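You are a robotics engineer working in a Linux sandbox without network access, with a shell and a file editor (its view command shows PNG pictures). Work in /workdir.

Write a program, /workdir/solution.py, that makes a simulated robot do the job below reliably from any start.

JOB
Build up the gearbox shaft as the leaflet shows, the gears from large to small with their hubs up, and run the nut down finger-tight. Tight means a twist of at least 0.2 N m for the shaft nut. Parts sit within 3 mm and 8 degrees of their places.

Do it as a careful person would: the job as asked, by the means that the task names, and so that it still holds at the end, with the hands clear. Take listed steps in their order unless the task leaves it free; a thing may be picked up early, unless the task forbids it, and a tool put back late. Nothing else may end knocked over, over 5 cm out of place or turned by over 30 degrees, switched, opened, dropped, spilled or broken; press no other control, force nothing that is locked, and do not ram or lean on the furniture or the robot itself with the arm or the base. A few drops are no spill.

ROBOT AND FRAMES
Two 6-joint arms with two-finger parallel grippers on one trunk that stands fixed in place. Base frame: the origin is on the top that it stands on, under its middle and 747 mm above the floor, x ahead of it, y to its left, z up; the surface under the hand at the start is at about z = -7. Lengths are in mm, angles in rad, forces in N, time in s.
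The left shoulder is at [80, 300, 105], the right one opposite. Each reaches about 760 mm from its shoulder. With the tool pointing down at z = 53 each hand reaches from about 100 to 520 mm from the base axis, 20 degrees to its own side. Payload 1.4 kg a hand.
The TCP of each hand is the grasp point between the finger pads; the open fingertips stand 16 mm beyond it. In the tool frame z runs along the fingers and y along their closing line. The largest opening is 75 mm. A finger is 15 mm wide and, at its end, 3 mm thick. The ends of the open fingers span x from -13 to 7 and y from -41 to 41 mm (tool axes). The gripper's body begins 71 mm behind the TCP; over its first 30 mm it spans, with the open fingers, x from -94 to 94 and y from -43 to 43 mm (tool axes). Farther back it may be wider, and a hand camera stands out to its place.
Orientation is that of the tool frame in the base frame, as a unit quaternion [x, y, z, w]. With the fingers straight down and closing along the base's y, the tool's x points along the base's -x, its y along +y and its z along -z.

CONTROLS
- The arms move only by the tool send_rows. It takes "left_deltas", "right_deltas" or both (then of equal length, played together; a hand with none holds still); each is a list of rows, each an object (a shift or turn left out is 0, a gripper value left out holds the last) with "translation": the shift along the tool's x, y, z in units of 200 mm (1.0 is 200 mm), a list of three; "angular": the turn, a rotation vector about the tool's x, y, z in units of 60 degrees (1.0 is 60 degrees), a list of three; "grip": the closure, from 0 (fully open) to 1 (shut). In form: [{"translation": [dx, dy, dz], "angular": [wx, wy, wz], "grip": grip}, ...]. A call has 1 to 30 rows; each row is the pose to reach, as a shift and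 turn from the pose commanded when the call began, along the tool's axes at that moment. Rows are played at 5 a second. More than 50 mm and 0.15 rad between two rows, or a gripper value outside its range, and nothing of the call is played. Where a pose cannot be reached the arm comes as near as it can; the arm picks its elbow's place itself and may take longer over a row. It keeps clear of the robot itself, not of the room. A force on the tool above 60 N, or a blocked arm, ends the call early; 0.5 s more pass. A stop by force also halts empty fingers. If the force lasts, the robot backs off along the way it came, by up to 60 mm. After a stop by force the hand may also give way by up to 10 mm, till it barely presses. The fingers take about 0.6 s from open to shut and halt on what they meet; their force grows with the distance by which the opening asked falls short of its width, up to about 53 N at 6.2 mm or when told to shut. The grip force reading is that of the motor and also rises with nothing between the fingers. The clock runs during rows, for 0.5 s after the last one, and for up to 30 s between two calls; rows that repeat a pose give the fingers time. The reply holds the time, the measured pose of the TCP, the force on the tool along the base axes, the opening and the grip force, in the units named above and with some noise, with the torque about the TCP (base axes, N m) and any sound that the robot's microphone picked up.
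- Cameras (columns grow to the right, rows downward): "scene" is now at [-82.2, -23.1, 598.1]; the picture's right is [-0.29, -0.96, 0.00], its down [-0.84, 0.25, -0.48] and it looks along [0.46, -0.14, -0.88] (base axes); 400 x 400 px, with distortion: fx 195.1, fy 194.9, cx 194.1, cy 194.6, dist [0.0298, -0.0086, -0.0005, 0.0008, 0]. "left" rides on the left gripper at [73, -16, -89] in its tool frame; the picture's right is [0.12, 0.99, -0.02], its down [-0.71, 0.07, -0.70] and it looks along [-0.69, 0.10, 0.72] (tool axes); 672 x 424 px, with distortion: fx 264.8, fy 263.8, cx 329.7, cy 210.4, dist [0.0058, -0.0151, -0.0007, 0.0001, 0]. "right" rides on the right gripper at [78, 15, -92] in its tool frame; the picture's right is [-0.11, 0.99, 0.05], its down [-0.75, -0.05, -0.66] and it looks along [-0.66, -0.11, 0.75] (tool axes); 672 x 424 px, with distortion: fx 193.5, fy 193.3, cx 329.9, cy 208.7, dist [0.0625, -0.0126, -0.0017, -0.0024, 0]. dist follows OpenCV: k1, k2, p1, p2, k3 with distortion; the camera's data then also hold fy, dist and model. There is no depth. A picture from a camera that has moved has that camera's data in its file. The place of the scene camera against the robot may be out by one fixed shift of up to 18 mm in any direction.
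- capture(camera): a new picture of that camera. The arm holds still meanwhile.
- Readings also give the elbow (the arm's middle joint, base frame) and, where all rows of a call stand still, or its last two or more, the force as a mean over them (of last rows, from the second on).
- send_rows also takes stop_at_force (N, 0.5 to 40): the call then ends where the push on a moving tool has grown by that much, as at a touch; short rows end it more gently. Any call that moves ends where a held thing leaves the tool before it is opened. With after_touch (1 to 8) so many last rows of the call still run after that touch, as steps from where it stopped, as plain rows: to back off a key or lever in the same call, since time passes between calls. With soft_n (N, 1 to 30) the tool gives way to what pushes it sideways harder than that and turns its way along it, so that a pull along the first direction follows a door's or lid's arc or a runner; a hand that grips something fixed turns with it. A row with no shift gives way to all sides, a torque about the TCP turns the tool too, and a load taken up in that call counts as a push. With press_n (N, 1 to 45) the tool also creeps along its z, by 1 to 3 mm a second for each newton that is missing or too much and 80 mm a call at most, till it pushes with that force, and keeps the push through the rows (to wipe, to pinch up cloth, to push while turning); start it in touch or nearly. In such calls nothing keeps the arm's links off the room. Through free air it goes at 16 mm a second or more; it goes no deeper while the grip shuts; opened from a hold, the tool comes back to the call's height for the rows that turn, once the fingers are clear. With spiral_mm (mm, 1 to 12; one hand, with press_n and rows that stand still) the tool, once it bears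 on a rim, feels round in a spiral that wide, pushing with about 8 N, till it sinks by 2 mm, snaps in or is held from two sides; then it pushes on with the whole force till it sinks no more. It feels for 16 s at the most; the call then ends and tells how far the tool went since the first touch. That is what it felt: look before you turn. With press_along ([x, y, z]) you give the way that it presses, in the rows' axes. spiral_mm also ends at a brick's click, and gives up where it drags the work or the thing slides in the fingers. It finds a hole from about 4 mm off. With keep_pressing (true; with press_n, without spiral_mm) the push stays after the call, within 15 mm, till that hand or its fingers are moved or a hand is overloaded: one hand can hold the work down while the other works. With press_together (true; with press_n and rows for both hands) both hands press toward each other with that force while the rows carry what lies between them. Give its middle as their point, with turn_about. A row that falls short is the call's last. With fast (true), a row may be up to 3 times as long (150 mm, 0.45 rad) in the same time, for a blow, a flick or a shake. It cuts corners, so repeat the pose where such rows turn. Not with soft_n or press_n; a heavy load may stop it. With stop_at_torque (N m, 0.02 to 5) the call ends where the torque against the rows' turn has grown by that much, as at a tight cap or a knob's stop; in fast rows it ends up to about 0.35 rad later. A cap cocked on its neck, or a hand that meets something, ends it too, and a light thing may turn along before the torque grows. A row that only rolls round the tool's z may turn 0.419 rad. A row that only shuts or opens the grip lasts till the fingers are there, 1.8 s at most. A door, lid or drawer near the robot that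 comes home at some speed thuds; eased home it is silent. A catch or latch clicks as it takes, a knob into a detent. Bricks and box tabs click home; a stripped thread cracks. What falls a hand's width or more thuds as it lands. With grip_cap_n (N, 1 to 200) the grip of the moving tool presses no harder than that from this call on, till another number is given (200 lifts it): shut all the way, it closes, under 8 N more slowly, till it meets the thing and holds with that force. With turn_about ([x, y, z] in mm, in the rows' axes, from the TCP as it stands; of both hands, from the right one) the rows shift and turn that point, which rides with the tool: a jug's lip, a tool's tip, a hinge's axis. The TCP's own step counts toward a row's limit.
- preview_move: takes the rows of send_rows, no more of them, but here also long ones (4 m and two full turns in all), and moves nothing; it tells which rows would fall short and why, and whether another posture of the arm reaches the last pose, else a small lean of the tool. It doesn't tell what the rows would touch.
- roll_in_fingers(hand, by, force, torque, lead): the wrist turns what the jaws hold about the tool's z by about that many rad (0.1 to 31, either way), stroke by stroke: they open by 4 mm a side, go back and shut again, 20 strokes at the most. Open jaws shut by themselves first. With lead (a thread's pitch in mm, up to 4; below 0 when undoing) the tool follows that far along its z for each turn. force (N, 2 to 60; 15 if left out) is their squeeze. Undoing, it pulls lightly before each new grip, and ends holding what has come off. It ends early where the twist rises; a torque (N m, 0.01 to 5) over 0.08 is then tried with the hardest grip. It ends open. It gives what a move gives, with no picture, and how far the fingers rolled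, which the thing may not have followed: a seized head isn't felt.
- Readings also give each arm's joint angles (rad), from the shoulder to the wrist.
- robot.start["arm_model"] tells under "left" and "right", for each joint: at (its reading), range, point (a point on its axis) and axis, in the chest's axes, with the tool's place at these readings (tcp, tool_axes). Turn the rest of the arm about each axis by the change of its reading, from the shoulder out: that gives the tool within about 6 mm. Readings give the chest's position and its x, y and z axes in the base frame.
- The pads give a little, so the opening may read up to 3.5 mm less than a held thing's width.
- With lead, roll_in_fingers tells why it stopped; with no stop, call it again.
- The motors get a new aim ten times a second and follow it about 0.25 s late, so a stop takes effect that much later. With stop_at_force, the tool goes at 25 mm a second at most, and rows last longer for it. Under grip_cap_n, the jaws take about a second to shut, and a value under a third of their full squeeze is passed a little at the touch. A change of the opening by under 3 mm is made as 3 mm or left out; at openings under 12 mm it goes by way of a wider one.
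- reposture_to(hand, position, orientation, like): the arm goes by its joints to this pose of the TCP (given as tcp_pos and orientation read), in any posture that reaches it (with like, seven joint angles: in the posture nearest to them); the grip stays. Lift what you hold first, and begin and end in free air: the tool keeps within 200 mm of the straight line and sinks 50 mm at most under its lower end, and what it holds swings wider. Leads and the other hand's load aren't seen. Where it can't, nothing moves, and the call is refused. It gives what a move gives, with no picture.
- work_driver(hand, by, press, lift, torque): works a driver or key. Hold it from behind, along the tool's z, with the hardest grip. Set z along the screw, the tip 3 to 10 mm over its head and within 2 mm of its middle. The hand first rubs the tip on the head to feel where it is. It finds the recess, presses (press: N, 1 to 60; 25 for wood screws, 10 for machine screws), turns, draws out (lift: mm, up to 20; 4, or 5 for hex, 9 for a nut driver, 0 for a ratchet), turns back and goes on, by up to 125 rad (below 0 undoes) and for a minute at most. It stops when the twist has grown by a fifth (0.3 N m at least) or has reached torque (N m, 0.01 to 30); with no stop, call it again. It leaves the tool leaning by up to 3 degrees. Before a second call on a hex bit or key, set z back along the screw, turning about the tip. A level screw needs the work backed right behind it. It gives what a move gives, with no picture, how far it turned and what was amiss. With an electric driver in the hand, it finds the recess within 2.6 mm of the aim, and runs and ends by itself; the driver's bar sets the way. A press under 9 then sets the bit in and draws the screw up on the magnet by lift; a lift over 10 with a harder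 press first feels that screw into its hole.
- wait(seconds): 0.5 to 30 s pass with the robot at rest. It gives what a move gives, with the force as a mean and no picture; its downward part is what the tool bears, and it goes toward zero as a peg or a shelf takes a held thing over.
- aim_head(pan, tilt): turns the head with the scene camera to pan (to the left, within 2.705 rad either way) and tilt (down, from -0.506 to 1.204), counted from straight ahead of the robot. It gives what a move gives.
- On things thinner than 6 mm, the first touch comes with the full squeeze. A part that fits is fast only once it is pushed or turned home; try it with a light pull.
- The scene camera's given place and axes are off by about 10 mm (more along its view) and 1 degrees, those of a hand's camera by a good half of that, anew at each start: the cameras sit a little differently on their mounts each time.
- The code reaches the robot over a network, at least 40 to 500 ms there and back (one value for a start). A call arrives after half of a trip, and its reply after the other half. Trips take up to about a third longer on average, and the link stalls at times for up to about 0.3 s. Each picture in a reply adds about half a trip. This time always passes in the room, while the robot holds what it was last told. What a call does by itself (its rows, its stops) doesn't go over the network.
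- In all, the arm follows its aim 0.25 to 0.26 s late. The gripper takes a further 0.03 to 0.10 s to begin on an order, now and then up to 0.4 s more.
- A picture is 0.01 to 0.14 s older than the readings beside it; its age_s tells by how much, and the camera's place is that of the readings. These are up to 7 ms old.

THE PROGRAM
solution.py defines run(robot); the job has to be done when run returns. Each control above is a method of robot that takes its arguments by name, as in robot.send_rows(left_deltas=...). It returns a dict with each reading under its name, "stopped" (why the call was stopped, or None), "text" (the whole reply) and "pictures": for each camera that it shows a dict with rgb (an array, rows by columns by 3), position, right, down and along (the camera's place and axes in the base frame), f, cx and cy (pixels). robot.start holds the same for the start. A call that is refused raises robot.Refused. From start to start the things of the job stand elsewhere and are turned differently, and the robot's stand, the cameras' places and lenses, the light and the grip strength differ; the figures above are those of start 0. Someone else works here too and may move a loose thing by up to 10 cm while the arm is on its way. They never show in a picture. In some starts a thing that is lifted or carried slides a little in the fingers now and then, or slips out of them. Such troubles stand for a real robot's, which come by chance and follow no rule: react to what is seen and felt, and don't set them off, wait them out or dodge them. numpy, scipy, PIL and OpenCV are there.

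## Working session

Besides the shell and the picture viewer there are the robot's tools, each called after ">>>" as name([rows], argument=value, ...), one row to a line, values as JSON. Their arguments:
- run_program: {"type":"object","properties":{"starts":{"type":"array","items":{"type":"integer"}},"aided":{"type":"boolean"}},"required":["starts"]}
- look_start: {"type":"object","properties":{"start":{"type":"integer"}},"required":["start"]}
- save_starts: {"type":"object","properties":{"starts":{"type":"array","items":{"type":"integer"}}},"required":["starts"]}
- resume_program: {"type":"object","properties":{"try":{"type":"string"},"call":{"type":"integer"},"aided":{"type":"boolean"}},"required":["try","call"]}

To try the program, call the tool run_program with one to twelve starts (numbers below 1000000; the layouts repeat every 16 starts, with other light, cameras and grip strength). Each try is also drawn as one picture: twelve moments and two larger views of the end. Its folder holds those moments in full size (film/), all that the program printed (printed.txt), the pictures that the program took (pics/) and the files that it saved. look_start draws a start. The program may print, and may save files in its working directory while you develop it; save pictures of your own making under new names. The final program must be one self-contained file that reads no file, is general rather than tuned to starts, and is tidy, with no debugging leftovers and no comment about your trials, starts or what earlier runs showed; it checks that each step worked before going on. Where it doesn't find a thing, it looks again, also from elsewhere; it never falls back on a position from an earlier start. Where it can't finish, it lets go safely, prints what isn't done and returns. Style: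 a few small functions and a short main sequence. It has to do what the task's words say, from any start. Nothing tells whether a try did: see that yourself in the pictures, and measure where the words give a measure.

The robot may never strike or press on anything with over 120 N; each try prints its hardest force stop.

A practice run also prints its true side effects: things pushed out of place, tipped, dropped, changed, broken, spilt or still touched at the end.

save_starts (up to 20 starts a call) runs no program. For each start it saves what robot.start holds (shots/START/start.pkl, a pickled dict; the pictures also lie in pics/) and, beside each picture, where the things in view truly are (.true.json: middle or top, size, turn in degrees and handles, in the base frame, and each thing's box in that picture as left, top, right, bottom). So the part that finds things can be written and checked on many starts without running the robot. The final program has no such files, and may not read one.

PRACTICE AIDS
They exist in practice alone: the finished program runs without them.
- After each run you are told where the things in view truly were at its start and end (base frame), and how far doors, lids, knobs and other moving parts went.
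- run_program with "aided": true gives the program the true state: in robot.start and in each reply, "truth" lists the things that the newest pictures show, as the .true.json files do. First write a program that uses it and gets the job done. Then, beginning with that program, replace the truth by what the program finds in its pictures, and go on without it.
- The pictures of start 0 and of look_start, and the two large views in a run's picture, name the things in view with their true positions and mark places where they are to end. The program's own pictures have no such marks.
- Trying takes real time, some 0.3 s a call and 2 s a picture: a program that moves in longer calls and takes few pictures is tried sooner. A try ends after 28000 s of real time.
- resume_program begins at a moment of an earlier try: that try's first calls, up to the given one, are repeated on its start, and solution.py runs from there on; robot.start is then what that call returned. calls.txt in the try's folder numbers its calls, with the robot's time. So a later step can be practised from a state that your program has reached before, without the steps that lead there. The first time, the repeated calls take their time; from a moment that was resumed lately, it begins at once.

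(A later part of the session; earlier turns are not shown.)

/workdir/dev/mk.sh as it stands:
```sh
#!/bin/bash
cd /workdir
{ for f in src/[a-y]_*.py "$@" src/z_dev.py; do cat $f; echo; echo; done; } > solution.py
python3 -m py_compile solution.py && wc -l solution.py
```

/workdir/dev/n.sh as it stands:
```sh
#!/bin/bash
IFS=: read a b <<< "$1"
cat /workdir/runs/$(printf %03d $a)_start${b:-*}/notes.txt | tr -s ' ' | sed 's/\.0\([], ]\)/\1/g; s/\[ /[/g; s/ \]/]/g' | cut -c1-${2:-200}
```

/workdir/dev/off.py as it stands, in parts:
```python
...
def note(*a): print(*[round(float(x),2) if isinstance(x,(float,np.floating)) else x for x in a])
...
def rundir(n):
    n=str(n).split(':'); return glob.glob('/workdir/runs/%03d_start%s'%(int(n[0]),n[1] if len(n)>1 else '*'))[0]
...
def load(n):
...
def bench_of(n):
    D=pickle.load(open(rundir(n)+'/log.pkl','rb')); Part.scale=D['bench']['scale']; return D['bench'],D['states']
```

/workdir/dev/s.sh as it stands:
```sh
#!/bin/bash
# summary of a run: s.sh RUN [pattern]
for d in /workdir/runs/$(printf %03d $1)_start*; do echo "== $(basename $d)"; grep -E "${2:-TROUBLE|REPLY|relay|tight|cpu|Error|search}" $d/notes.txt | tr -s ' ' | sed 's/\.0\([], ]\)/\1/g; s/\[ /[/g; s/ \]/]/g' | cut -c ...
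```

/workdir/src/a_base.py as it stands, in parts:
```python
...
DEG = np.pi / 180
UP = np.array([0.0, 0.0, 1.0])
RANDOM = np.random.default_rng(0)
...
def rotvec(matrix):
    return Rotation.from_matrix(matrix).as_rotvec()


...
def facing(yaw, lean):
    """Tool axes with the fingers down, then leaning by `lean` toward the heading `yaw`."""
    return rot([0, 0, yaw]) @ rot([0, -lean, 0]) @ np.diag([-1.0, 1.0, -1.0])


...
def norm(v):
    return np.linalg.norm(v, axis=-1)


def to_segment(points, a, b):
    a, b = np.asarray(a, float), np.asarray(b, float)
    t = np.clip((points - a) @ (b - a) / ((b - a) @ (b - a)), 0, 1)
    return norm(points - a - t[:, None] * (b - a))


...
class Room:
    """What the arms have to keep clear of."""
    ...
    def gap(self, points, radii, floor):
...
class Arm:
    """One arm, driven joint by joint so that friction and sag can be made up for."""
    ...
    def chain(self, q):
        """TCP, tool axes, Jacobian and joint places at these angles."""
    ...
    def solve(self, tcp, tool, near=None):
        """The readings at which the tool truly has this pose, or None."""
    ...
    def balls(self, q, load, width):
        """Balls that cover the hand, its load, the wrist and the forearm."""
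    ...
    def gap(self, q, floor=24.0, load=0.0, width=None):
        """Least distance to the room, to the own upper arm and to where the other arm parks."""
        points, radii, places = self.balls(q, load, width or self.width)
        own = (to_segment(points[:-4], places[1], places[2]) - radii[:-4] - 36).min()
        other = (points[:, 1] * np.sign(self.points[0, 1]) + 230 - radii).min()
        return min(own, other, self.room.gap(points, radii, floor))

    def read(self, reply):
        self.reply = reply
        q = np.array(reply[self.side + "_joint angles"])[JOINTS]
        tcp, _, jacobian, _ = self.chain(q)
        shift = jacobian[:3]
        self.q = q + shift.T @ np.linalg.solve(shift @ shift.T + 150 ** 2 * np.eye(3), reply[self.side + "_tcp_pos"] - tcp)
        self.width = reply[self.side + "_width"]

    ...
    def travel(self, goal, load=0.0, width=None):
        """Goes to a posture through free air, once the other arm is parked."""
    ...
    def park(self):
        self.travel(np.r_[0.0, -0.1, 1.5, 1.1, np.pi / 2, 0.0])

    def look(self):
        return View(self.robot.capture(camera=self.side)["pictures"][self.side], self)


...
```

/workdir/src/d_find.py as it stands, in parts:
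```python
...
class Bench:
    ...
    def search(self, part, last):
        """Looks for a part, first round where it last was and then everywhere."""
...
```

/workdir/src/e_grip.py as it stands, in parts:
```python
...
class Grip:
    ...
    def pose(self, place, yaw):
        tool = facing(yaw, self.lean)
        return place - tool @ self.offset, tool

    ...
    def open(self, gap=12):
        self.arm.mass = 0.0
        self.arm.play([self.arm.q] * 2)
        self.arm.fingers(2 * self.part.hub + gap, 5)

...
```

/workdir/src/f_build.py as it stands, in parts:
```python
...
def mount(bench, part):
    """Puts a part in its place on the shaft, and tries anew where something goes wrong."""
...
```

>>> run_program(starts=[0,1,3,4,5,6], aided=true)

```text
start 0: the program ran to its end; ended at 2571 s after 1322 calls; force stops 0; side effects: none; picture: runs/023_start0/film.png
truly, at the start (base frame, mm): large ball bearing middle [126.0, 138.0, -1.0], turned 115.0 degrees; large gear middle [375.0, 89.0, 2.0], turned -166.0 degrees; medium splined gear middle [391.0, -120.0, 2.0], turned -146.0 degrees; brass selector sleeve middle [229.0, -1.0, 0.0], turned 173.0 degrees; medium plain gear middle [146.0, -69.0, 2.0], turned 102.0 degrees; black spacer middle [191.0, -231.0, -1.0], turned -112.0 degrees; small ball bearing middle [391.0, -298.0, -2.0], turned -81.0 degrees; shaft washer middle [272.0, -234.0, 5.0], turned -82.0 degrees; shaft nut middle [309.0, 170.0, -2.0], turned -173.0 degrees; toothed steel plate middle [391.0, 291.0, 13.0], turned -87.0 degrees; clutch spring middle [352.0, 414.0, 18.0], turned -87.0 degrees; toothed steel plate middle [252.0, 300.0, 13.0], turned -87.0 degrees; clutch spring middle [302.0, 411.0, 18.0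], turned -87.0 degrees; brass thrust button middle [401.0, 441.0, 7.0], turned -87.0 degrees; knurled spring nut middle [249.0, 398.0, 14.0], turned -94.0 degrees; clutch spring middle [375.0, 478.0, 18.0], turned -38.0 degrees
truly, at the end (base frame, mm): large gear middle [269.0, -130.0, 44.0], turned -177.0 degrees; medium splined gear middle [269.0, -130.0, 63.0], turned -146.0 degrees; medium plain gear middle [269.0, -129.0, 97.0], turned 71.0 degrees; small gear middle [268.0, -130.0, 116.0], turned -87.0 degrees; small ball bearing middle [269.0, -130.0, 145.0], turned -88.0 degrees; shaft washer middle [269.0, -129.0, 153.0], turned -61.0 degrees; shaft nut middle [269.0, -130.0, 170.0], turned 116.0 degrees; toothed steel plate middle [391.0, 291.0, 13.0], turned -87.0 degrees; clutch spring middle [352.0, 414.0, 18.0], turned -87.0 degrees; clutch spring middle [302.0, 411.0, 18.0], turned -87.0 degrees; toothed steel plate middle [252.0, 300.0, 13.0], turned -87.0 degrees; brass thrust button middle [401.0, 441.0, 7.0], turned -87.0 degrees; knurled spring nut middle [249.0, 398.0, 14.0], turned -94.0 degrees; clutch spring middle [375.0, 478.0, 18.0], turned -38.0 degrees; clutch spring middle [290.0, 476.0, 18.0], turned -109.0 degrees; knurled spring nut middle [250.0, 458.0, 14.0], turned -87.0 degrees
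Stopped: the nut could not be mounted. Not done: nut

start 1: the program ran to its end; ended at 1391 s after 610 calls; force stops 0; side effects: none; picture: runs/023_start1/film.png
truly, at the start (base frame, mm): large ball bearing middle [459.0, -2.0, -3.0], turned 106.0 degrees; large gear middle [408.0, 155.0, 0.0], turned 153.0 degrees; medium splined gear middle [385.0, -195.0, 0.0], turned 35.0 degrees; brass selector sleeve middle [228.0, -215.0, -2.0], turned -53.0 degrees; medium plain gear middle [279.0, 228.0, 0.0], turned -1.0 degrees; small gear middle [126.0, 81.0, 0.0], turned -132.0 degrees; black spacer middle [380.0, -56.0, -3.0], turned 118.0 degrees; small ball bearing middle [471.0, -102.0, -4.0], turned -47.0 degrees; shaft washer middle [281.0, -67.0, 2.0], turned -95.0 degrees; toothed steel plate middle [436.0, 447.0, 10.0], turned -91.0 degrees; toothed steel plate middle [280.0, 445.0, 10.0], turned -75.0 degrees; clutch spring middle [408.0, 571.0, 17.0], turned -91.0 degrees; clutch spring middle [356.0, 572.0, 17.0], turned -91.0 degrees; knurled spring nut middle [298.0, 568.0, 12.0], turned -77.0 degrees; brass thrust button middle [461.0, 596.0, 5.0], turned -91.0 degrees; gear stack leaflet middle [614.0, 31.0, 133.0], turned -91.0 degrees
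truly, at the end (base frame, mm): large gear middle [285.0, 36.0, 44.0], turned 118.0 degrees; medium splined gear middle [285.0, 36.0, 63.0], turned 88.0 degrees; brass selector sleeve middle [285.0, 36.0, 81.0], turned -27.0 degrees; medium plain gear middle [285.0, 36.0, 99.0], turned -32.0 degrees; small gear middle [285.0, 36.0, 119.0], turned -92.0 degrees; black spacer middle [285.0, 36.0, 136.0], turned 125.0 degrees; small ball bearing middle [286.0, 36.0, 149.0], turned -5.0 degrees; shaft washer middle [281.0, -67.0, 2.0], turned -95.0 degrees; shaft nut middle [281.0, -153.0, -5.0], turned 68.0 degrees; toothed steel plate middle [436.0, 447.0, 10.0], turned -91.0 degrees; toothed steel plate middle [280.0, 445.0, 10.0], turned -75.0 degrees; clutch spring middle [356.0, 572.0, 17.0], turned -91.0 degrees; knurled spring nut middle [298.0, 568.0, 12.0], turned -77.0 degrees; gear stack leaflet middle [614.0, 31.0, 133.0], turned -91.0 degrees; clutch spring middle [357.0, 624.0, 17.0], turned -91.0 degrees
Stopped: the washer could not be mounted. Not done: washer, nut

start 3: the program ran to its end; ended at 862 s after 386 calls; force stops 0; side effects: gs nut is still touched; picture: runs/023_start3/film.png
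truly, at the start (base frame, mm): large ball bearing middle [239.0, 40.0, -3.0], turned -86.0 degrees; large gear middle [415.0, -333.0, 0.0], turned -131.0 degrees; medium splined gear middle [343.0, 106.0, 0.0], turned -121.0 degrees; brass selector sleeve middle [129.0, 146.0, -2.0], turned -127.0 degrees; medium plain gear middle [390.0, -62.0, 0.0], turned 7.0 degrees; small gear middle [306.0, 241.0, 0.0], turned -35.0 degrees; black spacer middle [178.0, -200.0, -3.0], turned 0.0 degrees; small ball bearing middle [175.0, -85.0, -4.0], turned -110.0 degrees; shaft washer middle [261.0, -147.0, 10.0], turned -86.0 degrees; shaft nut middle [88.0, -173.0, -4.0], turned 26.0 degrees; toothed steel plate middle [392.0, 382.0, 10.0], turned -86.0 degrees; toothed steel plate middle [243.0, 371.0, 10.0], turned -86.0 degrees; clutch spring middle [393.0, 488.0, 17.0], turned -43.0 degrees; clutch spring middle [298.0, 481.0, 17.0], turned -53.0 degrees; brass thrust button middle [402.0, 533.0, 5.0], turned -86.0 degrees; clutch spring middle [330.0, 548.0, 17.0], turned -102.0 degrees
truly, at the end (base frame, mm): large gear middle [278.0, -40.0, 43.0], turned -90.0 degrees; medium splined gear middle [278.0, -40.0, 63.0], turned -146.0 degrees; medium plain gear middle [278.0, -40.0, 98.0], turned 22.0 degrees; small gear middle [277.0, -40.0, 117.0], turned -85.0 degrees; black spacer middle [278.0, -41.0, 134.0], turned 39.0 degrees; small ball bearing middle [278.0, -40.0, 147.0], turned -94.0 degrees; shaft washer middle [278.0, -40.0, 154.0], turned -52.0 degrees; shaft nut middle [400.0, -299.0, 250.0], turned -43.0 degrees; toothed steel plate middle [392.0, 382.0, 10.0], turned -86.0 degrees; toothed steel plate middle [243.0, 371.0, 10.0], turned -86.0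 degrees; clutch spring middle [393.0, 488.0, 17.0], turned -43.0 degrees; clutch spring middle [298.0, 481.0, 17.0], turned -53.0 degrees; knurled spring nut middle [245.0, 482.0, 12.0], turned -70.0 degrees; brass thrust button middle [402.0, 533.0, 5.0], turned -86.0 degrees; clutch spring middle [330.0, 548.0, 17.0], turned -102.0 degrees; knurled spring nut middle [187.0, 479.0, 12.0], turned -95.0 degrees
Stopped: the right arm stopped: out of reach. Not done: nut

start 4: the program ran to its end; ended at 726 s after 327 calls; force stops 0; side effects: none; picture: runs/023_start4/film.png
truly, at the start (base frame, mm): large ball bearing middle [369.0, 35.0, 1.0], turned 173.0 degrees; large gear middle [376.0, 279.0, 4.0], turned 92.0 degrees; medium splined gear middle [293.0, -228.0, 4.0], turned -37.0 degrees; brass selector sleeve middle [119.0, -13.0, 2.0], turned -173.0 degrees; medium plain gear middle [321.0, 150.0, 4.0], turned -159.0 degrees; small gear middle [164.0, 276.0, 4.0], turned 67.0 degrees; black spacer middle [216.0, 149.0, 1.0], turned -153.0 degrees; small ball bearing middle [385.0, -120.0, 1.0], turned 43.0 degrees; shaft washer middle [294.0, -108.0, 7.0], turned -94.0 degrees; shaft nut middle [388.0, -25.0, 0.0], turned -17.0 degrees; toothed steel plate middle [377.0, 419.0, 15.0], turned -86.0 degrees; toothed steel plate middle [227.0, 408.0, 15.0], turned -86.0 degrees; clutch spring middle [355.0, 526.0, 20.0], turned -34.0 degrees; brass thrust button middle [383.0, 569.0, 9.0], turned -86.0 degrees; knurled spring nut middle [243.0, 539.0, 16.0], turned -95.0 degrees; gear stack leaflet middle [551.0, -19.0, 121.0], turned -90.0 degrees
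truly, at the end (base frame, mm): large gear middle [262.0, -3.0, 46.0], turned 40.0 degrees; medium splined gear middle [262.0, -4.0, 65.0], turned -26.0 degrees; medium plain gear middle [262.0, -4.0, 99.0], turned 153.0 degrees; small gear middle [164.0, 276.0, 4.0], turned 67.0 degrees; black spacer middle [216.0, 149.0, 1.0], turned -153.0 degrees; small ball bearing middle [385.0, -120.0, 1.0], turned 43.0 degrees; shaft washer middle [294.0, -108.0, 7.0], turned -94.0 degrees; shaft nut middle [388.0, -25.0, 0.0], turned -17.0 degrees; toothed steel plate middle [227.0, 408.0, 15.0], turned -86.0 degrees; toothed steel plate middle [377.0, 419.0, 15.0], turned -86.0 degrees; knurled spring nut middle [194.0, 548.0, 16.0], turned -101.0 degrees; knurled spring nut middle [243.0, 539.0, 16.0], turned -95.0 degrees; clutch spring middle [286.0, 538.0, 20.0], turned -86.0 degrees; knurled spring nut middle [180.0, 588.0, 16.0], turned -83.0 degrees; knurled spring nut middle [233.0, 583.0, 16.0], turned -86.0 degrees; clutch spring middle [355.0, 526.0, 20.0], turned -34.0 degrees
CRASH ~~~~~~~~~~~~^^
Refused: it found no way there; nothing moved

start 5: the program ran to its end; ended at 284 s after 135 calls; force stops 0; side effects: none; picture: runs/023_start5/film.png
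truly, at the start (base frame, mm): large ball bearing middle [342.0, 259.0, -2.0], turned -61.0 degrees; large gear middle [338.0, 108.0, 1.0], turned -94.0 degrees; medium splined gear middle [269.0, -261.0, 1.0], turned 131.0 degrees; brass selector sleeve middle [444.0, -26.0, -1.0], turned -35.0 degrees; medium plain gear middle [203.0, 227.0, 1.0], turned 169.0 degrees; small gear middle [151.0, -150.0, 1.0], turned -18.0 degrees; black spacer middle [161.0, 64.0, -2.0], turned 165.0 degrees; small ball bearing middle [250.0, 19.0, 5.0], turned 92.0 degrees; shaft washer middle [259.0, -105.0, 11.0], turned -92.0 degrees; shaft nut middle [347.0, -55.0, -4.0], turned 112.0 degrees; toothed steel plate middle [449.0, 406.0, 11.0], turned -92.0 degrees; toothed steel plate middle [299.0, 412.0, 11.0], turned -92.0 degrees; gear stack leaflet middle [577.0, -140.0, 115.0], turned -91.0 degrees; knurled spring nut middle [321.0, 517.0, 12.0], turned -89.0 degrees; clutch spring middle [422.0, 532.0, 17.0], turned -92.0 degrees; clutch spring middle [377.0, 545.0, 17.0], turned -104.0 degrees
truly, at the end (base frame, mm): large ball bearing middle [342.0, 259.0, -2.0], turned -61.0 degrees; large gear middle [338.0, 108.0, 1.0], turned -94.0 degrees; medium splined gear middle [269.0, -261.0, 1.0], turned 131.0 degrees; brass selector sleeve middle [444.0, -26.0, -1.0], turned -35.0 degrees; medium plain gear middle [203.0, 227.0, 1.0], turned 169.0 degrees; small gear middle [151.0, -150.0, 1.0], turned -18.0 degrees; black spacer middle [161.0, 64.0, -2.0], turned 165.0 degrees; small ball bearing middle [189.0, 0.0, -3.0], turned 41.0 degrees; shaft washer middle [259.0, -105.0, 11.0], turned -92.0 degrees; shaft nut middle [359.0, -66.0, -4.0], turned 132.0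 degrees; toothed steel plate middle [449.0, 406.0, 11.0], turned -92.0 degrees; toothed steel plate middle [299.0, 412.0, 11.0], turned -92.0 degrees; gear stack leaflet middle [577.0, -140.0, 115.0], turned -91.0 degrees; knurled spring nut middle [321.0, 517.0, 12.0], turned -89.0 degrees; clutch spring middle [422.0, 532.0, 17.0], turned -92.0 degrees; clutch spring middle [377.0, 545.0, 17.0], turned -104.0 degrees
Stopped: the fingers missed the nut. Not done: large bearing, large gear, medium splined gear, brass sleeve, medium plain gear, small gear, black spacer, small bearing, washer, nut

start 6: the program ran to its end; ended at 768 s after 343 calls; force stops 0; side effects: none; picture: runs/023_start6/film.png
truly, at the start (base frame, mm): large ball bearing middle [288.0, 170.0, 3.0], turned 23.0 degrees; large gear middle [403.0, 176.0, 6.0], turned 130.0 degrees; medium splined gear middle [440.0, -181.0, 6.0], turned -52.0 degrees; brass selector sleeve middle [137.0, 242.0, 4.0], turned 177.0 degrees; medium plain gear middle [412.0, -47.0, 6.0], turned 16.0 degrees; small gear middle [105.0, 126.0, 6.0], turned 139.0 degrees; black spacer middle [390.0, 19.0, 3.0], turned -136.0 degrees; small ball bearing middle [184.0, -67.0, 2.0], turned -86.0 degrees; shaft washer middle [254.0, -142.0, 17.0], turned -86.0 degrees; shaft nut middle [350.0, -319.0, 2.0], turned 144.0 degrees; toothed steel plate middle [388.0, 386.0, 17.0], turned -86.0 degrees; toothed steel plate middle [269.0, 376.0, 17.0], turned -84.0 degrees; clutch spring middle [295.0, 486.0, 22.0], turned -89.0 degrees; brass thrust button middle [395.0, 537.0, 11.0], turned -86.0 degrees; clutch spring middle [321.0, 536.0, 22.0], turned -92.0 degrees; knurled spring nut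 middle [191.0, 486.0, 17.0], turned -95.0 degrees
truly, at the end (base frame, mm): large ball bearing middle [385.0, 114.0, 3.0], turned 19.0 degrees; large gear middle [403.0, 177.0, 6.0], turned 130.0 degrees; medium splined gear middle [440.0, -181.0, 6.0], turned -52.0 degrees; brass selector sleeve middle [137.0, 242.0, 4.0], turned 177.0 degrees; medium plain gear middle [412.0, -47.0, 6.0], turned 16.0 degrees; small gear middle [105.0, 126.0, 6.0], turned 139.0 degrees; black spacer middle [390.0, 19.0, 3.0], turned -136.0 degrees; small ball bearing middle [184.0, -67.0, 2.0], turned -86.0 degrees; shaft washer middle [254.0, -142.0, 17.0], turned -86.0 degrees; shaft nut middle [350.0, -319.0, 2.0], turned 144.0 degrees; toothed steel plate middle [388.0, 386.0, 17.0], turned -86.0 degrees; toothed steel plate middle [269.0, 376.0, 17.0], turned -84.0 degrees; clutch spring middle [295.0, 486.0, 22.0], turned -89.0 degrees; knurled spring nut middle [247.0, 487.0, 17.0], turned -96.0 degrees; brass thrust button middle [395.0, 537.0, 11.0], turned -86.0 degrees; clutch spring middle [321.0, 536.0, 22.0], turned -92.0 degrees
Stopped: the large bearing could not be mounted. Not done: large bearing, large gear, medium splined gear, brass sleeve, medium plain gear, small gear, black spacer, small bearing, washer, nut
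```

```bash
cd /workdir; dev/s.sh 23
```

```text
== 023_start0
[409] TROUBLE the nut is not on the thread T[269, -130, 170] y116 t0
[428] search nut 130 8 T[269, -130, 170] y116 t0
[495] search nut 900 32 T[269, -130, 170] y116 t0
[594] search nut 900 48 T[269, -130, 170] y116 t0
[594] TROUBLE the nut is not in sight T[269, -130, 170] y116 t0
[610] search nut 130 8 T[269, -130, 170] y116 t0
[678] search nut 900 32 T[269, -130, 170] y116 t0
[776] search nut 900 48 T[269, -130, 170] y116 t0
[776] TROUBLE the nut is not in sight T[269, -130, 170] y116 t0
[792] search nut 130 8 T[269, -130, 170] y116 t0
[859] search nut 900 32 T[269, -130, 170] y116 t0
[958] search nut 900 48 T[269, -130, 170] y116 t0
[958] TROUBLE the nut is not in sight T[269, -130, 170] y116 t0
[974] search nut 130 8 T[269, -130, 170] y116 t0
[1040] search nut 900 32 T[269, -130, 170] y116 t0
[1140] search nut 900 48 T[269, -130, 170] y116 t0
[1140] TROUBLE the nut is not in sight T[269, -130, 170] y116 t0
[1156] search nut 130 8 T[269, -130, 170] y116 t0
[1222] search nut 900 32 T[269, -130, 170] y116 t0
[1321] search nut 900 48 T[269, -130, 170] y116 t0
[1321] TROUBLE the nut is not in sight T[269, -130, 170] y116 t0
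[1322] cpu 228.94 views 547
== 023_start1
[200] REPLY send_rows ['clock: 471.9', "right hand out of reach, approached as far as the arm can: row 4 (row 4: the arm would meet the robot's body; short by 6 mm and 0.017 rad)", "right joints allow a turn about the to
[201] TROUBLE the right arm stopped: out of reach T[228, -215, -2] y-53 t0
[219] search brass sleeve 130 8 T[228, -215, -2] y-53 t0
[289] TROUBLE the small gear does not go over the shaft T[289, 31, 185] y-108 t2
[386] REPLY send_rows ['clock: 921.4', "left joints allow a turn about the tool's z of: [2.094, -1.92]", 'stopped in row 4 (left hand): the held thing left the tool; the commanded pose is now the measured one']
[387] TROUBLE the left arm stopped: stopped in row 4 (left hand): the held thing left the tool; the commanded pose is now the measured one T[281, -67, 2] y-95 t0
[425] search washer 130 16 T[281, -67, 2] y-95 t0
[431] REPLY send_rows ['clock: 1012.3', "left joints allow a turn about the tool's z of: [2.094, -1.92]", 'stopped in row 4 (left hand): the held thing left the tool; the commanded pose is now the measured one']
[432] TROUBLE the left arm stopped: stopped in row 4 (left hand): the held thing left the tool; the commanded pose is now the measured one T[281, -67, 2] y-95 t0
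[469] search washer 130 16 T[281, -67, 2] y-95 t0
[475] TROUBLE the fingers missed the washer T[281, -67, 2] y-95 t0
[513] search washer 130 16 T[281, -67, 2] y-95 t0
[519] TROUBLE the fingers missed the washer T[281, -67, 2] y-95 t0
[555] search washer 130 16 T[281, -67, 2] y-95 t0
[562] TROUBLE the fingers missed the washer T[281, -67, 2] y-95 t0
[600] search washer 130 16 T[281, -67, 2] y-95 t0
[606] TROUBLE the fingers missed the washer T[281, -67, 2] y-95 t0
[610] cpu 146.78 views 198
== 023_start3
[349] relay nut [95.89 -170.94 -8.24] [170. -180. -8.24]
[352] REPLY send_rows ['clock: 805.1', "right hand out of reach, approached as far as the arm can: row 4 (row 4: the arm would meet the robot's body; short by 4 mm and 0.017 rad)", "right joints allow a turn about the to
[353] TROUBLE the right arm stopped: out of reach T[88, -173, -4] y26 t0
[371] search nut 130 8 T[88, -173, -4] y26 t0
[371] relay nut [95.8 -170.72 -8.24] [170. -180. -8.24]
[382] REPLY send_rows ['clock: 855.5', "right hand out of reach, approached as far as the arm can: row 2 (row 2: the arm would meet the robot's body; short by 3 mm and 0 rad)", "right joints allow a turn about the tool's
[383] TROUBLE the right arm stopped: out of reach T[162, -184, 11] y17 t1
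[384] REPLY send_rows ['clock: 857.1', "right hand out of reach, approached as far as the arm can: row 1 (row 1: the arm would meet the robot's body; short by 18 mm and 0.017 rad)", "right joints allow a turn about the t
[386] cpu 95.31 views 117
== 023_start4
[253] REPLY send_rows ['clock: 591.4', "left hand out of reach, approached as far as the arm can: row 21 (row 21: the arm would meet the robot's body; short by 15 mm and 0.105 rad)", "left joints allow a turn about the t
[254] TROUBLE the left arm stopped: out of reach T[164, 276, 4] y67 t0
[271] search small gear 130 8 T[164, 276, 4] y67 t0
[272] REPLY send_rows ['clock: 626.6', "left joints allow a turn about the tool's z of: [0.349, -1.396]", 'stops so far: 1', "stopped in row 7 (left hand): the arm was blocked (arm near the robot's body); the commanded p
[273] TROUBLE the left arm stopped: stopped in row 7 (left hand): the arm was blocked (arm near the robot's body); the commanded pose is now the measured one T[164, 276, 4] y67 t0
[289] search small gear 130 8 T[164, 276, 4] y67 t0
[290] REPLY send_rows ['clock: 661.1', "left joints allow a turn about the tool's z of: [1.745, -0.175]", 'stops so far: 2', "stopped in row 5 (left hand): the arm was blocked (arm near the robot's body); the commanded p
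[291] TROUBLE the left arm stopped: stopped in row 5 (left hand): the arm was blocked (arm near the robot's body); the commanded pose is now the measured one T[164, 276, 4] y67 t0
[307] search small gear 130 8 T[164, 276, 4] y67 t0
[308] REPLY send_rows ['clock: 691.8', "left joints allow a turn about the tool's z of: [0.175, -1.047]", 'stops so far: 3', "stopped in row 5 (left hand): the arm was blocked (arm near the robot's body); the commanded p
[309] TROUBLE the left arm stopped: stopped in row 5 (left hand): the arm was blocked (arm near the robot's body); the commanded pose is now the measured one T[164, 276, 4] y67 t0
[325] search small gear 130 8 T[164, 276, 4] y67 t0
[326] REPLY send_rows ['clock: 725.7', "left joints allow a turn about the tool's z of: [0.698, 0]", 'stops so far: 4', "stopped in row 8 (left hand): the arm was blocked (arm near the robot's body); the commanded pose i
[326] cpu 106.36 views 112
== 023_start5
[113] relay small bearing [249.34 19.34 1.74] [190. 0. -5.95]
[129] relay nut [348.27 -52.19 -5.95] [410. 40. -5.95]
[135] cpu 71.01 views 56
== 023_start6
[124] REPLY send_rows ['clock: 268.5', "left joints allow a turn about the tool's z of: [2.094, -2.094]", 'heard: thud', 'stopped in row 9 (left hand): the held thing left the tool; the commanded pose is now the measured
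[125] TROUBLE the left arm stopped: stopped in row 9 (left hand): the held thing left the tool; the commanded pose is now the measured one T[323, 86, 3] y12 t0
[161] search large bearing 130 16 T[323, 86, 3] y12 t0
[166] TROUBLE the fingers missed the large bearing T[325, 91, 3] y11 t0
[205] search large bearing 130 16 T[309, 101, 3] y8 t0
[210] TROUBLE the fingers missed the large bearing T[323, 105, 3] y9 t0
[248] search large bearing 130 16 T[328, 103, 3] y11 t0
[253] TROUBLE the fingers missed the large bearing T[344, 107, 3] y11 t0
[291] search large bearing 130 16 T[352, 103, 3] y14 t0
[296] TROUBLE the fingers missed the large bearing T[367, 107, 3] y15 t0
[334] search large bearing 130 16 T[372, 103, 3] y18 t0
[339] TROUBLE the fingers missed the large bearing T[383, 115, 3] y16 t0
[343] cpu 146.31 views 140
```

```bash
cd /workdir && f(){ dev/n.sh $1 ${4:-170} | awk -F'[][]' -v a=$2 -v b=$3 '$2>=a && $2<=b' | grep -v -E "located|REPLY"; }; f 23:0 380 409; echo; f 23:1 268 289; f 23:1 378 387;f 23:1 470 475; echo; f 23:5 113 135; echo; f 23:6 110 212
```

```text
[385] seat [101, 102] [(-0.7, 0.33), (-0.5, 0.33), (15.9, 0.18)] T[269, -129, 153] y-61 t0
[385] ===== nut
[388] hover 103 left 32 2.57 [0.04 -0.62] 2.02 0.4 T[309, 170, -2] y-173 t0
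[391] shut [-2.63 0.68 -0.21] [1.23 -2.28 -0.24] -1.29 T[311, 167, -2] y-172 t1
[392] held 104 [4.82 0. 15.53] [-0.73 0.66 -0.65] 8.33 0.58
[394] lifted 105 [-0.47 0.74 -1.15] 7.64 0.55 T[310, 169, 40] y-172 t0
[397] above 106 [-0.59 0.63 -1.3] [-1.9 0.96 0.65] 5.21 0.53 T[271, -133, 180] y176 t1
[398] ready [-0.3 0.71 3.22] T[269, -130, 178] y176 t1
[399] feel 6 2.5 [-1.08 0.67 -4.57] T[269, -130, 170] y176 t0
[405] stroke 0 [0.08 0.12 0.07 0.09 0.09 0.16] [0.3 1.77 -4.73] 16.9 T[269, -130, 170] y116 t0
[409] TROUBLE the nut is not on the thread T[269, -130, 170] y116 t0

[273] seat [88, 89] [(1, 0.26), (68.8, 0.1), (81.4, 0.12)] T[286, 36, 99] y-32 t0
[273] ===== small gear
[275] hover 90 left 20 0 [-0.25 -0.58] 0 0.33 T[126, 81, 0] y-132 t0
[278] shut [-0.96 1.84 -0.01] [-0.13 -0.17 0.1] -1.25 T[126, 80, 0] y-132 t0
[279] held 91 [4.58 0. 24.97] [0.28 -0.11 3.7] 10.05 0.32
[281] lifted 92 [-0.22 -0.26 0.53] 1.44 0.35 T[126, 80, 44] y-132 t0
[284] above 93 [-0.04 -0.27 0.56] [3.53 -0.74 -4.54] 1.81 0.34 T[285, 34, 193] y-108 t1
[285] ready [-0.21 0.46 3.91] T[288, 32, 184] y-108 t0
[286] feel 9 2.5 [-0.98 0.45 3.18] T[288, 32, 185] y-108 t2
[287] feel 9 4 [0.02 -0.7 3.29] T[288, 31, 185] y-108 t2
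[288] feel 9 5.5 [-0.16 -0.91 3.16] T[288, 31, 185] y-108 t2
[289] feel 9 7 [0.21 -0.59 3.11] T[289, 31, 185] y-108 t2
[289] TROUBLE the small gear does not go over the shaft T[289, 31, 185] y-108 t2
[380] seat [110, 111] [(-1.2, 0.36), (15, 0.18), (30.5, 0.24)] T[286, 36, 149] y-5 t0
[380] ===== washer
[383] hover 112 left 20 0 [1.19 -0.59] 0 0.52 T[281, -67, 2] y-95 t0
[387] TROUBLE the left arm stopped: stopped in row 4 (left hand): the held thing left the tool; the commanded pose is now the measured one T[281, -67, 2] y-95 t0
[472] hover 146 left 20 0 [0.77 0.08] 0 0.52 T[281, -67, 2] y-95 t0
[475] shut [-0.74 1.21 11.19] [-10.52 -7.65 8.41] -28.09 T[281, -67, 2] y-95 t0
[475] TROUBLE the fingers missed the washer T[281, -67, 2] y-95 t0

[113] shaft [(array([267.5 , -108.75, 145.23, 0. , 0. , 0.]), 0.10321535963603841), (array([287.5 , 0. , 156.44, 0. , 0. , 0.]), 0.3054066398410858)] [287.5 0. 156.44 0. 
[113] tips [array([287.94, -0.08, 174.34]), array([287.79, -0.16, 174.42])] 1.04
[113] relay small bearing [249.34 19.34 1.74] [190. 0. -5.95]
[117] hover 52 right 8 60 [0.49 0.56] 0 0.51 T[250, 19, 5] y92 t0
[120] shut [0.37 -0.52 -0.17] [1.82 1.54 -0.54] -1.7 T[252, 20, 5] y93 t0
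[121] held 53 [0.24 0. 15.56] [-1.26 -0.43 0.81] 0.51 0.52
[123] lifted 54 [-0.87 -0.43 3.26] 2.46 0.51 T[250, 19, 38] y93 t3
[129] relay nut [348.27 -52.19 -5.95] [410. 40. -5.95]
[131] hover 55 right 20 -14.4 [-0.51 0.29] -2.1 0.46 T[347, -55, -4] y112 t0
[134] shut [-0.5 -2.49 9.18] [5.29 -14.6 9.24] -18.57 T[359, -66, -4] y132 t0
[135] cpu 71.01 views 56

[115] shaft [(array([263.75, -138.75, 168.22, 0. , 0. , 0.]), 0.11598371684607015), (array([288.75, -30. , 158.88, 0. , 0. , 0.]), 0.2819782456674868)] [288.75 -30. 155.1
[115] tips [array([288.84, -29.97, 172.81]), array([288.48, -30.18, 172.96])] 1.01
[115] ===== large bearing
[117] hover 52 left 20 0 [-0.42 0.34] 0 0.53 T[288, 170, 3] y23 t0
[120] shut [-3.28 0.8 0.07] [-2.35 1.49 -0.31] -0.91 T[289, 170, 3] y23 t0
[121] held 53 [-1.34 -0. 17.16] [-0.26 0.38 1.02] -0.79 0.58
[123] lifted 54 [-0.22 0.42 0.97] -0.16 0.51 T[288, 170, 47] y23 t1
[125] TROUBLE the left arm stopped: stopped in row 9 (left hand): the held thing left the tool; the commanded pose is now the measured one T[323, 86, 3] y12 t0
[161] search large bearing 130 16 T[323, 86, 3] y12 t0
[163] hover 71 right 20 0 [-0.42 0.74] 0 0.55 T[323, 86, 3] y12 t0
[166] shut [-15.02 0.92 12.67] [-4.56 2.53 12.7] -44.31 T[325, 91, 3] y11 t0
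[166] TROUBLE the fingers missed the large bearing T[325, 91, 3] y11 t0
[205] search large bearing 130 16 T[309, 101, 3] y8 t0
[207] hover 88 right 20 0 [-0.53 0.39] 0 0.55 T[309, 101, 3] y8 t0
[210] shut [-17.3 1.77 12.96] [-3.9 5.97 12.81] -44.31 T[323, 105, 3] y9 t0
[210] TROUBLE the fingers missed the large bearing T[323, 105, 3] y9 t0
```

```bash
cd /workdir && cat >> dev/off.py <<'E'
def q_at(log,arm,n):
    arm.read(log[n-1][2]); return arm.q
E
python3 - <<'E'
exec(open('/workdir/dev/off.py').read())
room,arms,views,log=load('23:6'); b,_=bench_of('23:6'); R=arms['right']; tip=b['tips'][1]
print(R.mount[0])
for n in (162,164,165,166,206,208,209,210,251,252,294,295,337,338):
    q=q_at(log,R,n); tcp,T=R.pose(); P,r,pl=R.balls(q,0,62)
    d=to_segment(P,tip,tip-UP*170)-r-8
    print(n,log[n-1][0],tcp,'tip in tool',(tip-tcp)@T,d.min().round(1),d.argmin(),len(P),log[n-1][2]['right_contact_force'])
print([( (p-tcp)@T).round() for p in pl])
for r,ns in (('23:1',[200]),('23:3',[352,382,384,386]),('23:4',[253,272,290,308,326])):
    room,arms,views,log=load(r)
    for n in ns:
        a=arms['left' if r=='23:4' else 'right']; q=q_at(log,a,n); P,rr,pl=a.balls(q,0,a.width)
        d=to_segment(P[:-4],pl[1],pl[2])-rr[:-4]-36
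        print(r,n,a.chain(q)[0],q,a.width,'gap',round(a.gap(q,-30),1),d.min().round(1),d.argmin())
print(a.points,a.limits)
E
```

```text
[ 81.67  12.51 -88.43]
162 send_rows [319.63  91.81  68.23] tip in tool [  75.91  -40.73 -139.28] 27.0 40 57 [0.0, 0.9, 2.2]
164 send_rows [319.91  90.77  33.15] tip in tool [  63.3   -39.75 -171.98] 26.1 40 57 [0.3, 0.0, 3.0]
165 send_rows [320.08  90.27  26.89] tip in tool [  61.77  -39.5  -177.39] 25.8 40 57 [-4.5, -1.6, 9.3]
166 send_rows [330.13  91.66  26.81] tip in tool [  63.29  -34.77 -180.9 ] 20.7 40 57 [-0.7, -0.3, 7.5]
206 send_rows [303.44 106.18  61.26] tip in tool [  78.59  -55.74 -148.36] 42.7 40 57 [-4.2, -6.8, -1.1]
208 send_rows [303.72 106.7   33.81] tip in tool [  70.24  -55.3  -174.18] 42.6 40 57 [0.0, 0.8, 1.0]
209 send_rows [304.14 105.61  27.17] tip in tool [  68.04  -54.61 -179.79] 41.9 40 57 [-1.7, -0.1, 10.6]
210 send_rows [316.91 109.47  26.86] tip in tool [  70.08  -50.09 -185.03] 37.1 40 57 [-1.3, -1.6, 6.8]
251 send_rows [323.38 109.52  33.15] tip in tool [  80.74  -44.26 -178.33] 34.2 40 57 [0.4, 0.4, 1.7]
252 send_rows [327.46 110.18  26.86] tip in tool [  79.58  -43.39 -185.34] 33.4 40 57 [-2.8, 0.0, 8.1]
294 send_rows [345.92 111.16  32.36] tip in tool [  92.63  -31.34 -182.99] 28.5 40 57 [-0.4, -1.6, 2.2]
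295 send_rows [351.3  111.31  26.91] tip in tool [  91.15  -30.78 -189.84] 28.2 40 57 [-2.4, -0.4, 6.9]
337 send_rows [352.78 112.79  27.64] tip in tool [ 102.03  -31.65 -185.15] 32.5 40 57 [3.8, 5.1, 7.2]
338 send_rows [361.57 114.86  26.66] tip in tool [  99.72  -29.32 -192.3 ] 32.7 40 57 [-0.4, 4.7, 11.7]
[array([ 469.,  -11., -211.]), array([ 436.,  -11., -243.]), array([ 188.,   -7., -334.]), array([ -47.,   -4., -243.]), array([ -88.,   -3., -170.]), array([ -49.,   -3., -134.])]
23:1 200 [ 224.78 -222.6    34.4 ] [ 0.45 -0.41  2.5   0.77  1.63  0.17] 63.0 gap 17.0 17.0 40
23:3 352 [  94.58 -186.84   40.16] [ 1.24 -0.48  2.51  1.04  1.63  0.32] 36.3 gap 3.0 9.1 40
23:3 382 [ 165.81 -194.13   24.45] [ 0.81 -0.06  2.34  1.02  1.58 -0.04] 17.6 gap 11.8 11.8 40
23:3 384 [ 157.68 -189.48   28.11] [ 0.87 -0.08  2.34  1.03  1.59 -0.01] 17.6 gap 11.0 11.0 40
23:3 386 [ 393.29 -298.98  248.43] [-0.   -0.11  1.51  1.09  1.57  0.03] 17.6 gap 95.9 153.3 40
23:4 253 [168.78 262.69  76.07] [ 0.41 -0.56  2.4   1.39  1.89  1.66] 50.4 gap 20.2 20.2 3
23:4 272 [172.77 292.97  80.41] [ 0.06 -0.58  2.39  1.39  1.31 -1.55] 50.4 gap 16.7 16.7 13
23:4 290 [172.3  256.82  76.69] [ 0.25 -0.66  2.44  1.34  1.75  1.64] 50.1 gap 18.1 18.1 4
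23:4 308 [168.05 288.33  75.58] [ 0.08 -0.58  2.41  1.39  1.29 -1.57] 50.4 gap 12.5 12.5 13
23:4 326 [142.   272.55  87.02] [ 0.53 -0.47  2.35  1.43  1.89  0.94] 50.1 gap 14.4 14.4 3
[[ 60.  300.   64.1]
 [ 80.  299.7 105. ]
 [191.8 298.5 344.2]
 [443.9 295.6 352.6]
 [482.5 295.2 278.1]
 [442.6 295.1 243.3]] [[-2.58  3.02]
 [-1.54  2.06]
 [ 0.03  3.05]
 [-1.54  1.54]
 [ 0.03  3.11]
 [-2.06  2.06]]
```

```bash
cd /workdir && cat > dev/e12.py <<'E'
def run(robot):
    room = Room()
    L, R = [Arm(robot, side, room) for side in ("left", "right")]
    R.park()
    L.travel(L.solve(np.array([300, 300, 110.]), facing(0, 0)), width=52)
    L.look()
    out = []
    while len(out) < 260:
        r, z, yaw, lean, az = RANDOM.uniform([50, 14, -1.9, -1.0, -1.6], [190, 90, 1.9, 0.55, 0.2])
        q = L.solve(np.array([60 + r * np.cos(az), 300 + r * np.sin(az), z]), facing(az + yaw, lean))
        if q is None or L.gap(q, -30) > 22:
            continue
        path = [L.command + (q - L.command) * t for t in [*np.linspace(0.1, 0.6, 6), *np.linspace(0.62, 1, 24)]]
        origin, frame = L.chain(L.command)[:2]
        rows = []
        for p in path:
            tcp, tool = L.chain(p)[:2]
            rows.append({"translation": (frame.T @ (tcp - origin) / 200).tolist(), "angular": (rotvec(frame.T @ tool) / (60 * DEG)).tolist()})
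        try:
            reply = robot.preview_move(left_deltas=rows)
        except robot.Refused as e:
            note(e); continue
        out.append((path, reply))
    pickle.dump(out, open("prev.pkl", "wb"))
    note(out[0][1]); note(out[1][1]); note(out[2][1])
E
dev/mk.sh dev/e12.py
```

```text
1378 solution.py
```

>>> run_program(starts=[4], aided=true)

```text
start 4: the program ran to its end; ended at 22 s after 266 calls; force stops 0; side effects: none; picture: runs/024_start4/film.png
truly, at the start (base frame, mm): large ball bearing middle [369.0, 35.0, 1.0], turned 173.0 degrees; large gear middle [376.0, 279.0, 4.0], turned 92.0 degrees; medium splined gear middle [293.0, -228.0, 4.0], turned -37.0 degrees; brass selector sleeve middle [119.0, -13.0, 2.0], turned -173.0 degrees; medium plain gear middle [321.0, 150.0, 4.0], turned -159.0 degrees; small gear middle [164.0, 276.0, 4.0], turned 67.0 degrees; black spacer middle [216.0, 149.0, 1.0], turned -153.0 degrees; small ball bearing middle [385.0, -120.0, 1.0], turned 43.0 degrees; shaft washer middle [294.0, -108.0, 7.0], turned -94.0 degrees; shaft nut middle [388.0, -25.0, 0.0], turned -17.0 degrees; toothed steel plate middle [377.0, 419.0, 15.0], turned -86.0 degrees; toothed steel plate middle [227.0, 408.0, 15.0], turned -86.0 degrees; clutch spring middle [355.0, 526.0, 20.0], turned -34.0 degrees; brass thrust button middle [383.0, 569.0, 9.0], turned -86.0 degrees; knurled spring nut middle [243.0, 539.0, 16.0], turned -95.0 degrees; gear stack leaflet middle [551.0, -19.0, 121.0], turned -90.0 degrees
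truly, at the end (base frame, mm): large ball bearing middle [369.0, 35.0, 1.0], turned 173.0 degrees; large gear middle [376.0, 279.0, 4.0], turned 92.0 degrees; medium splined gear middle [293.0, -228.0, 4.0], turned -37.0 degrees; brass selector sleeve middle [119.0, -13.0, 2.0], turned -173.0 degrees; medium plain gear middle [321.0, 150.0, 4.0], turned -159.0 degrees; small gear middle [164.0, 276.0, 4.0], turned 67.0 degrees; black spacer middle [216.0, 149.0, 1.0], turned -153.0 degrees; small ball bearing middle [385.0, -120.0, 1.0], turned 43.0 degrees; shaft washer middle [294.0, -108.0, 7.0], turned -94.0 degrees; shaft nut middle [388.0, -25.0, 0.0], turned -17.0 degrees; toothed steel plate middle [227.0, 408.0, 15.0], turned -86.0 degrees; toothed steel plate middle [377.0, 419.0, 15.0], turned -86.0 degrees; clutch spring middle [355.0, 526.0, 20.0], turned -34.0 degrees; clutch spring middle [286.0, 538.0, 20.0], turned -86.0 degrees; knurled spring nut middle [243.0, 539.0, 16.0], turned -95.0 degrees; brass thrust button middle [383.0, 569.0, 9.0], turned -86.0 degrees
```

```bash
cd /workdir && dev/n.sh 24 900 | tail -5
```

```text
[266] {'stopped': None, 'text': 'every row is in reach', 'every row is in reach': '', 'truth': [{'name': 'large ball bearing', 'centre': [369, 35, 1], 'size': [44, 44, 13], 'yaw': 173, 'tilt': 0, 'foot_top_z': [-5, 8]}, {'name': 'large gear', 'centre': [376, 279, 4], 'size': [86, 86, 19], 'yaw': 92, 'tilt': 0, 'foot_top_z': [-5, 14]}, {'name': 'medium splined gear', 'centre': [293, -228, 4], 'size': [75, 75, 19], 'yaw': -37, 'tilt': 0, 'foot_top_z': [-5, 14]}, {'name': 'brass selector sleeve', 'centre': [119, -13, 2], 'size': [42, 42, 15], 'yaw': -173, 'tilt': 0, 'foot_top_z': [-5, 10]}, {'name': 'medium plain gear', 'centre':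 [321, 150, 4], 'size': [63, 63, 19], 'yaw': -159, 'tilt': 0, 'foot_top_z': [-5, 14]}, {'name': 'small gear', 'centre': [164, 276, 4], 'size': [52, 52, 19], 'yaw': 67, 'tilt': 0, 'foot_top_z': [-5, 14]}, {'name': 'black spacer', 'centre': [216, 149, 1], 'size': [27,
[266] {'stopped': None, 'text': 'every row is in reach', 'every row is in reach': '', 'truth': [{'name': 'large ball bearing', 'centre': [369, 35, 1], 'size': [44, 44, 13], 'yaw': 173, 'tilt': 0, 'foot_top_z': [-5, 8]}, {'name': 'large gear', 'centre': [376, 279, 4], 'size': [86, 86, 19], 'yaw': 92, 'tilt': 0, 'foot_top_z': [-5, 14]}, {'name': 'medium splined gear', 'centre': [293, -228, 4], 'size': [75, 75, 19], 'yaw': -37, 'tilt': 0, 'foot_top_z': [-5, 14]}, {'name': 'brass selector sleeve', 'centre': [119, -13, 2], 'size': [42, 42, 15], 'yaw': -173, 'tilt': 0, 'foot_top_z': [-5, 10]}, {'name': 'medium plain gear', 'centre': [321, 150, 4], 'size': [63, 63, 19], 'yaw': -159, 'tilt': 0, 'foot_top_z': [-5, 14]}, {'name': 'small gear', 'centre': [164, 276, 4], 'size': [52, 52, 19], 'yaw': 67, 'tilt': 0, 'foot_top_z': [-5, 14]}, {'name': 'black spacer', 'centre': [216, 149, 1], 'size': [27,
[266] {'stopped': None, 'text': 'every row is in reach', 'every row is in reach': '', 'truth': [{'name': 'large ball bearing', 'centre': [369, 35, 1], 'size': [44, 44, 13], 'yaw': 173, 'tilt': 0, 'foot_top_z': [-5, 8]}, {'name': 'large gear', 'centre': [376, 279, 4], 'size': [86, 86, 19], 'yaw': 92, 'tilt': 0, 'foot_top_z': [-5, 14]}, {'name': 'medium splined gear', 'centre': [293, -228, 4], 'size': [75, 75, 19], 'yaw': -37, 'tilt': 0, 'foot_top_z': [-5, 14]}, {'name': 'brass selector sleeve', 'centre': [119, -13, 2], 'size': [42, 42, 15], 'yaw': -173, 'tilt': 0, 'foot_top_z': [-5, 10]}, {'name': 'medium plain gear', 'centre':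 [321, 150, 4], 'size': [63, 63, 19], 'yaw': -159, 'tilt': 0, 'foot_top_z': [-5, 14]}, {'name': 'small gear', 'centre': [164, 276, 4], 'size': [52, 52, 19], 'yaw': 67, 'tilt': 0, 'foot_top_z': [-5, 14]}, {'name': 'black spacer', 'centre': [216, 149, 1], 'size': [27,
[266] cpu 2.13 views 1
```

```bash
cd /workdir && cat > dev/t8.py <<'E'
exec(open('/workdir/dev/off.py').read())
import re
room,arms,views,log=load(24); L=arms['left']
out=pickle.load(open(rundir(24)+'/prev.pkl','rb'))
bad=[o for o in out if 'every row' not in o[1]['text']]
print(len(bad)); print(bad[0][1]['text'][:500])
B=[];G=[]
def feat(q):
    P,rr,pl=L.balls(q,0,52); d=to_segment(P[:-4],pl[1],pl[2])-rr[:-4]-36; i=d.argmin()
    u=pl[2]-pl[1]; t=(P[i]-pl[1])@u/norm(u)
    return round(d.min()),int(i),round(t),round(room.gap(P,rr,-30)),round(q[2],2)
for path,r in out:
    m=re.search(r'rows? (\d+)',r['text'])
    if 'every row' in r['text']: G.append(feat(path[-1]))
    elif 'body' in r['text']: B.append(feat(path[int(m.group(1))-1]))
print('bad',sorted(B)[::-1][:70]); print('good',sorted(G)[:30])
E
python3 dev/t8.py
```

```text
170
left hand would fall short: row 20, 21, 22, 23, 24, 25, 26, 27, 28, 29, 30 (row 20: the arm would meet the robot's body; short by 6.0 mm and 0.0 rad; no clear posture reaches the last pose from here)
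bad [(56, 19, -12, -3, 2.4), (52, 40, 112, -36, 2.2), (52, 40, 90, -54, 2.16), (45, 9, -37, -2, 2.51), (37, 19, -55, 3, 2.56), (35, 40, 115, -49, 2.15), (35, 9, -39, -18, 2.5), (34, 40, 125, -6, 1.94), (33, 19, -51, 7, 2.57), (32, 40, 71, 6, 2.31), (30, 9, -48, 0, 2.54), (27, 40, 41, 4, 2.46), (24, 40, 73, -15, 2.27), (23, 40, 108, -39, 2.24), (23, 40, 57, 10, 2.36), (22, 9, -45, -17, 2.58), (21, 7, -50, -2, 2.6), (19, 19, -32, 12, 2.51), (19, 3, -23, 15, 2.38), (16, 40, 75, 17, 2.35), (15, 40, 92, 24, 2.22), (15, 40, 70, 36, 2.33), (15, 40, 67, 5, 2.28), (14, 40, 70, 23, 2.31), (14, 40, 64, -108, 2.44), (14, 19, -40, 11, 2.57), (14, 9, -42, 13, 2.57), (13, 40, 105, 25, 2.14), (13, 19, -38, 21, 2.55), (12, 19, -26, 18, 2.52), (12, 13, -29, 13, 2.45), (12, 13, -31, 17, 2.44), (12, 9, -14, 17, 2.46), (12, 9, -27, -18, 2.5), (11, 19, -16, 10, 2.49), (11, 9, -19, 17, 2.47), (11, 9, -19, -5, 2.47), (11, 9, -27, 18, 2.52), (10, 13, -19, 15, 2.4), (10, 9, -9, -10, 2.48), (10, 9, -21, 10, 2.48), (10, 9, -21, -10, 2.49), (10, 9, -24, 17, 2.51), (10, 9, -25, 5, 2.49), (10, 7, -33, 16, 2.57), (10, 4, -31, 16, 2.45), (10, 3, -28, 17, 2.43), (10, 3, -30, 1, 2.45), (10, 2, -20, 17, 2.32), (10, 2, -21, -61, 2.33), (10, 2, -24, 12, 2.34), (9, 40, 69, -12, 2.27), (9, 19, -18, 14, 2.48), (9, 13, -10, 11, 2.37), (9, 13, -28, 8, 2.46), (9, 9, -26, 1, 2.5), (9, 9, -38, 7, 2.56), (9, 8, -25, 16, 2.51), (9, 3, -17, 16, 2.42), (9, 3, -32, 13, 2.46), (9, 2, -22, 17, 2.33), (9, 2, -25, -16, 2.35), (9, 2, -32, 14, 2.39), (8, 40, 60, 13, 2.48), (8, 40, 14, -3, 2.5), (8, 13, -16, 14, 2.39), (8, 3, -12, 1, 2.38), (8, 3, -27, 14, 2.43), (8, 3, -27, 12, 2.44), (7, 40, 85, 17, 2.21)]
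good [(-12, 40, 78, 32, 2.34), (-12, 40, 97, 24, 2.27), (-12, 40, 102, 17, 2.3), (-10, 40, 63, -5, 2.45), (-7, 40, 100, 18, 2.25), (-5, 40, 79, 33, 2.28), (-4, 40, 46, 10, 2.36), (-4, 40, 54, 18, 2.3), (-4, 40, 75, -3, 2.3), (-3, 40, 95, 35, 2.26), (1, 40, 54, 11, 2.35), (4, 40, 40, 13, 2.34), (5, 40, -11, 6, 2.53), (7, 13, -23, 11, 2.43), (7, 13, -1, 11, 2.37), (7, 40, 62, 15, 2.24), (7, 40, 83, 25, 2.26), (7, 40, 104, 23, 2.28), (9, 39, 7, -2, 2.55), (9, 40, 36, 17, 2.29), (10, 3, -15, 16, 2.4), (10, 4, -22, 15, 2.43), (11, 40, 6, 15, 2.41), (11, 40, 7, 9, 2.38), (11, 40, 101, 49, 2.18), (15, 19, -38, 19, 2.54), (15, 40, 48, -6, 2.42), (15, 40, 90, 58, 2.16), (16, 40, 104, 24, 2.13), (16, 40, 119, 41, 2.17)]
```

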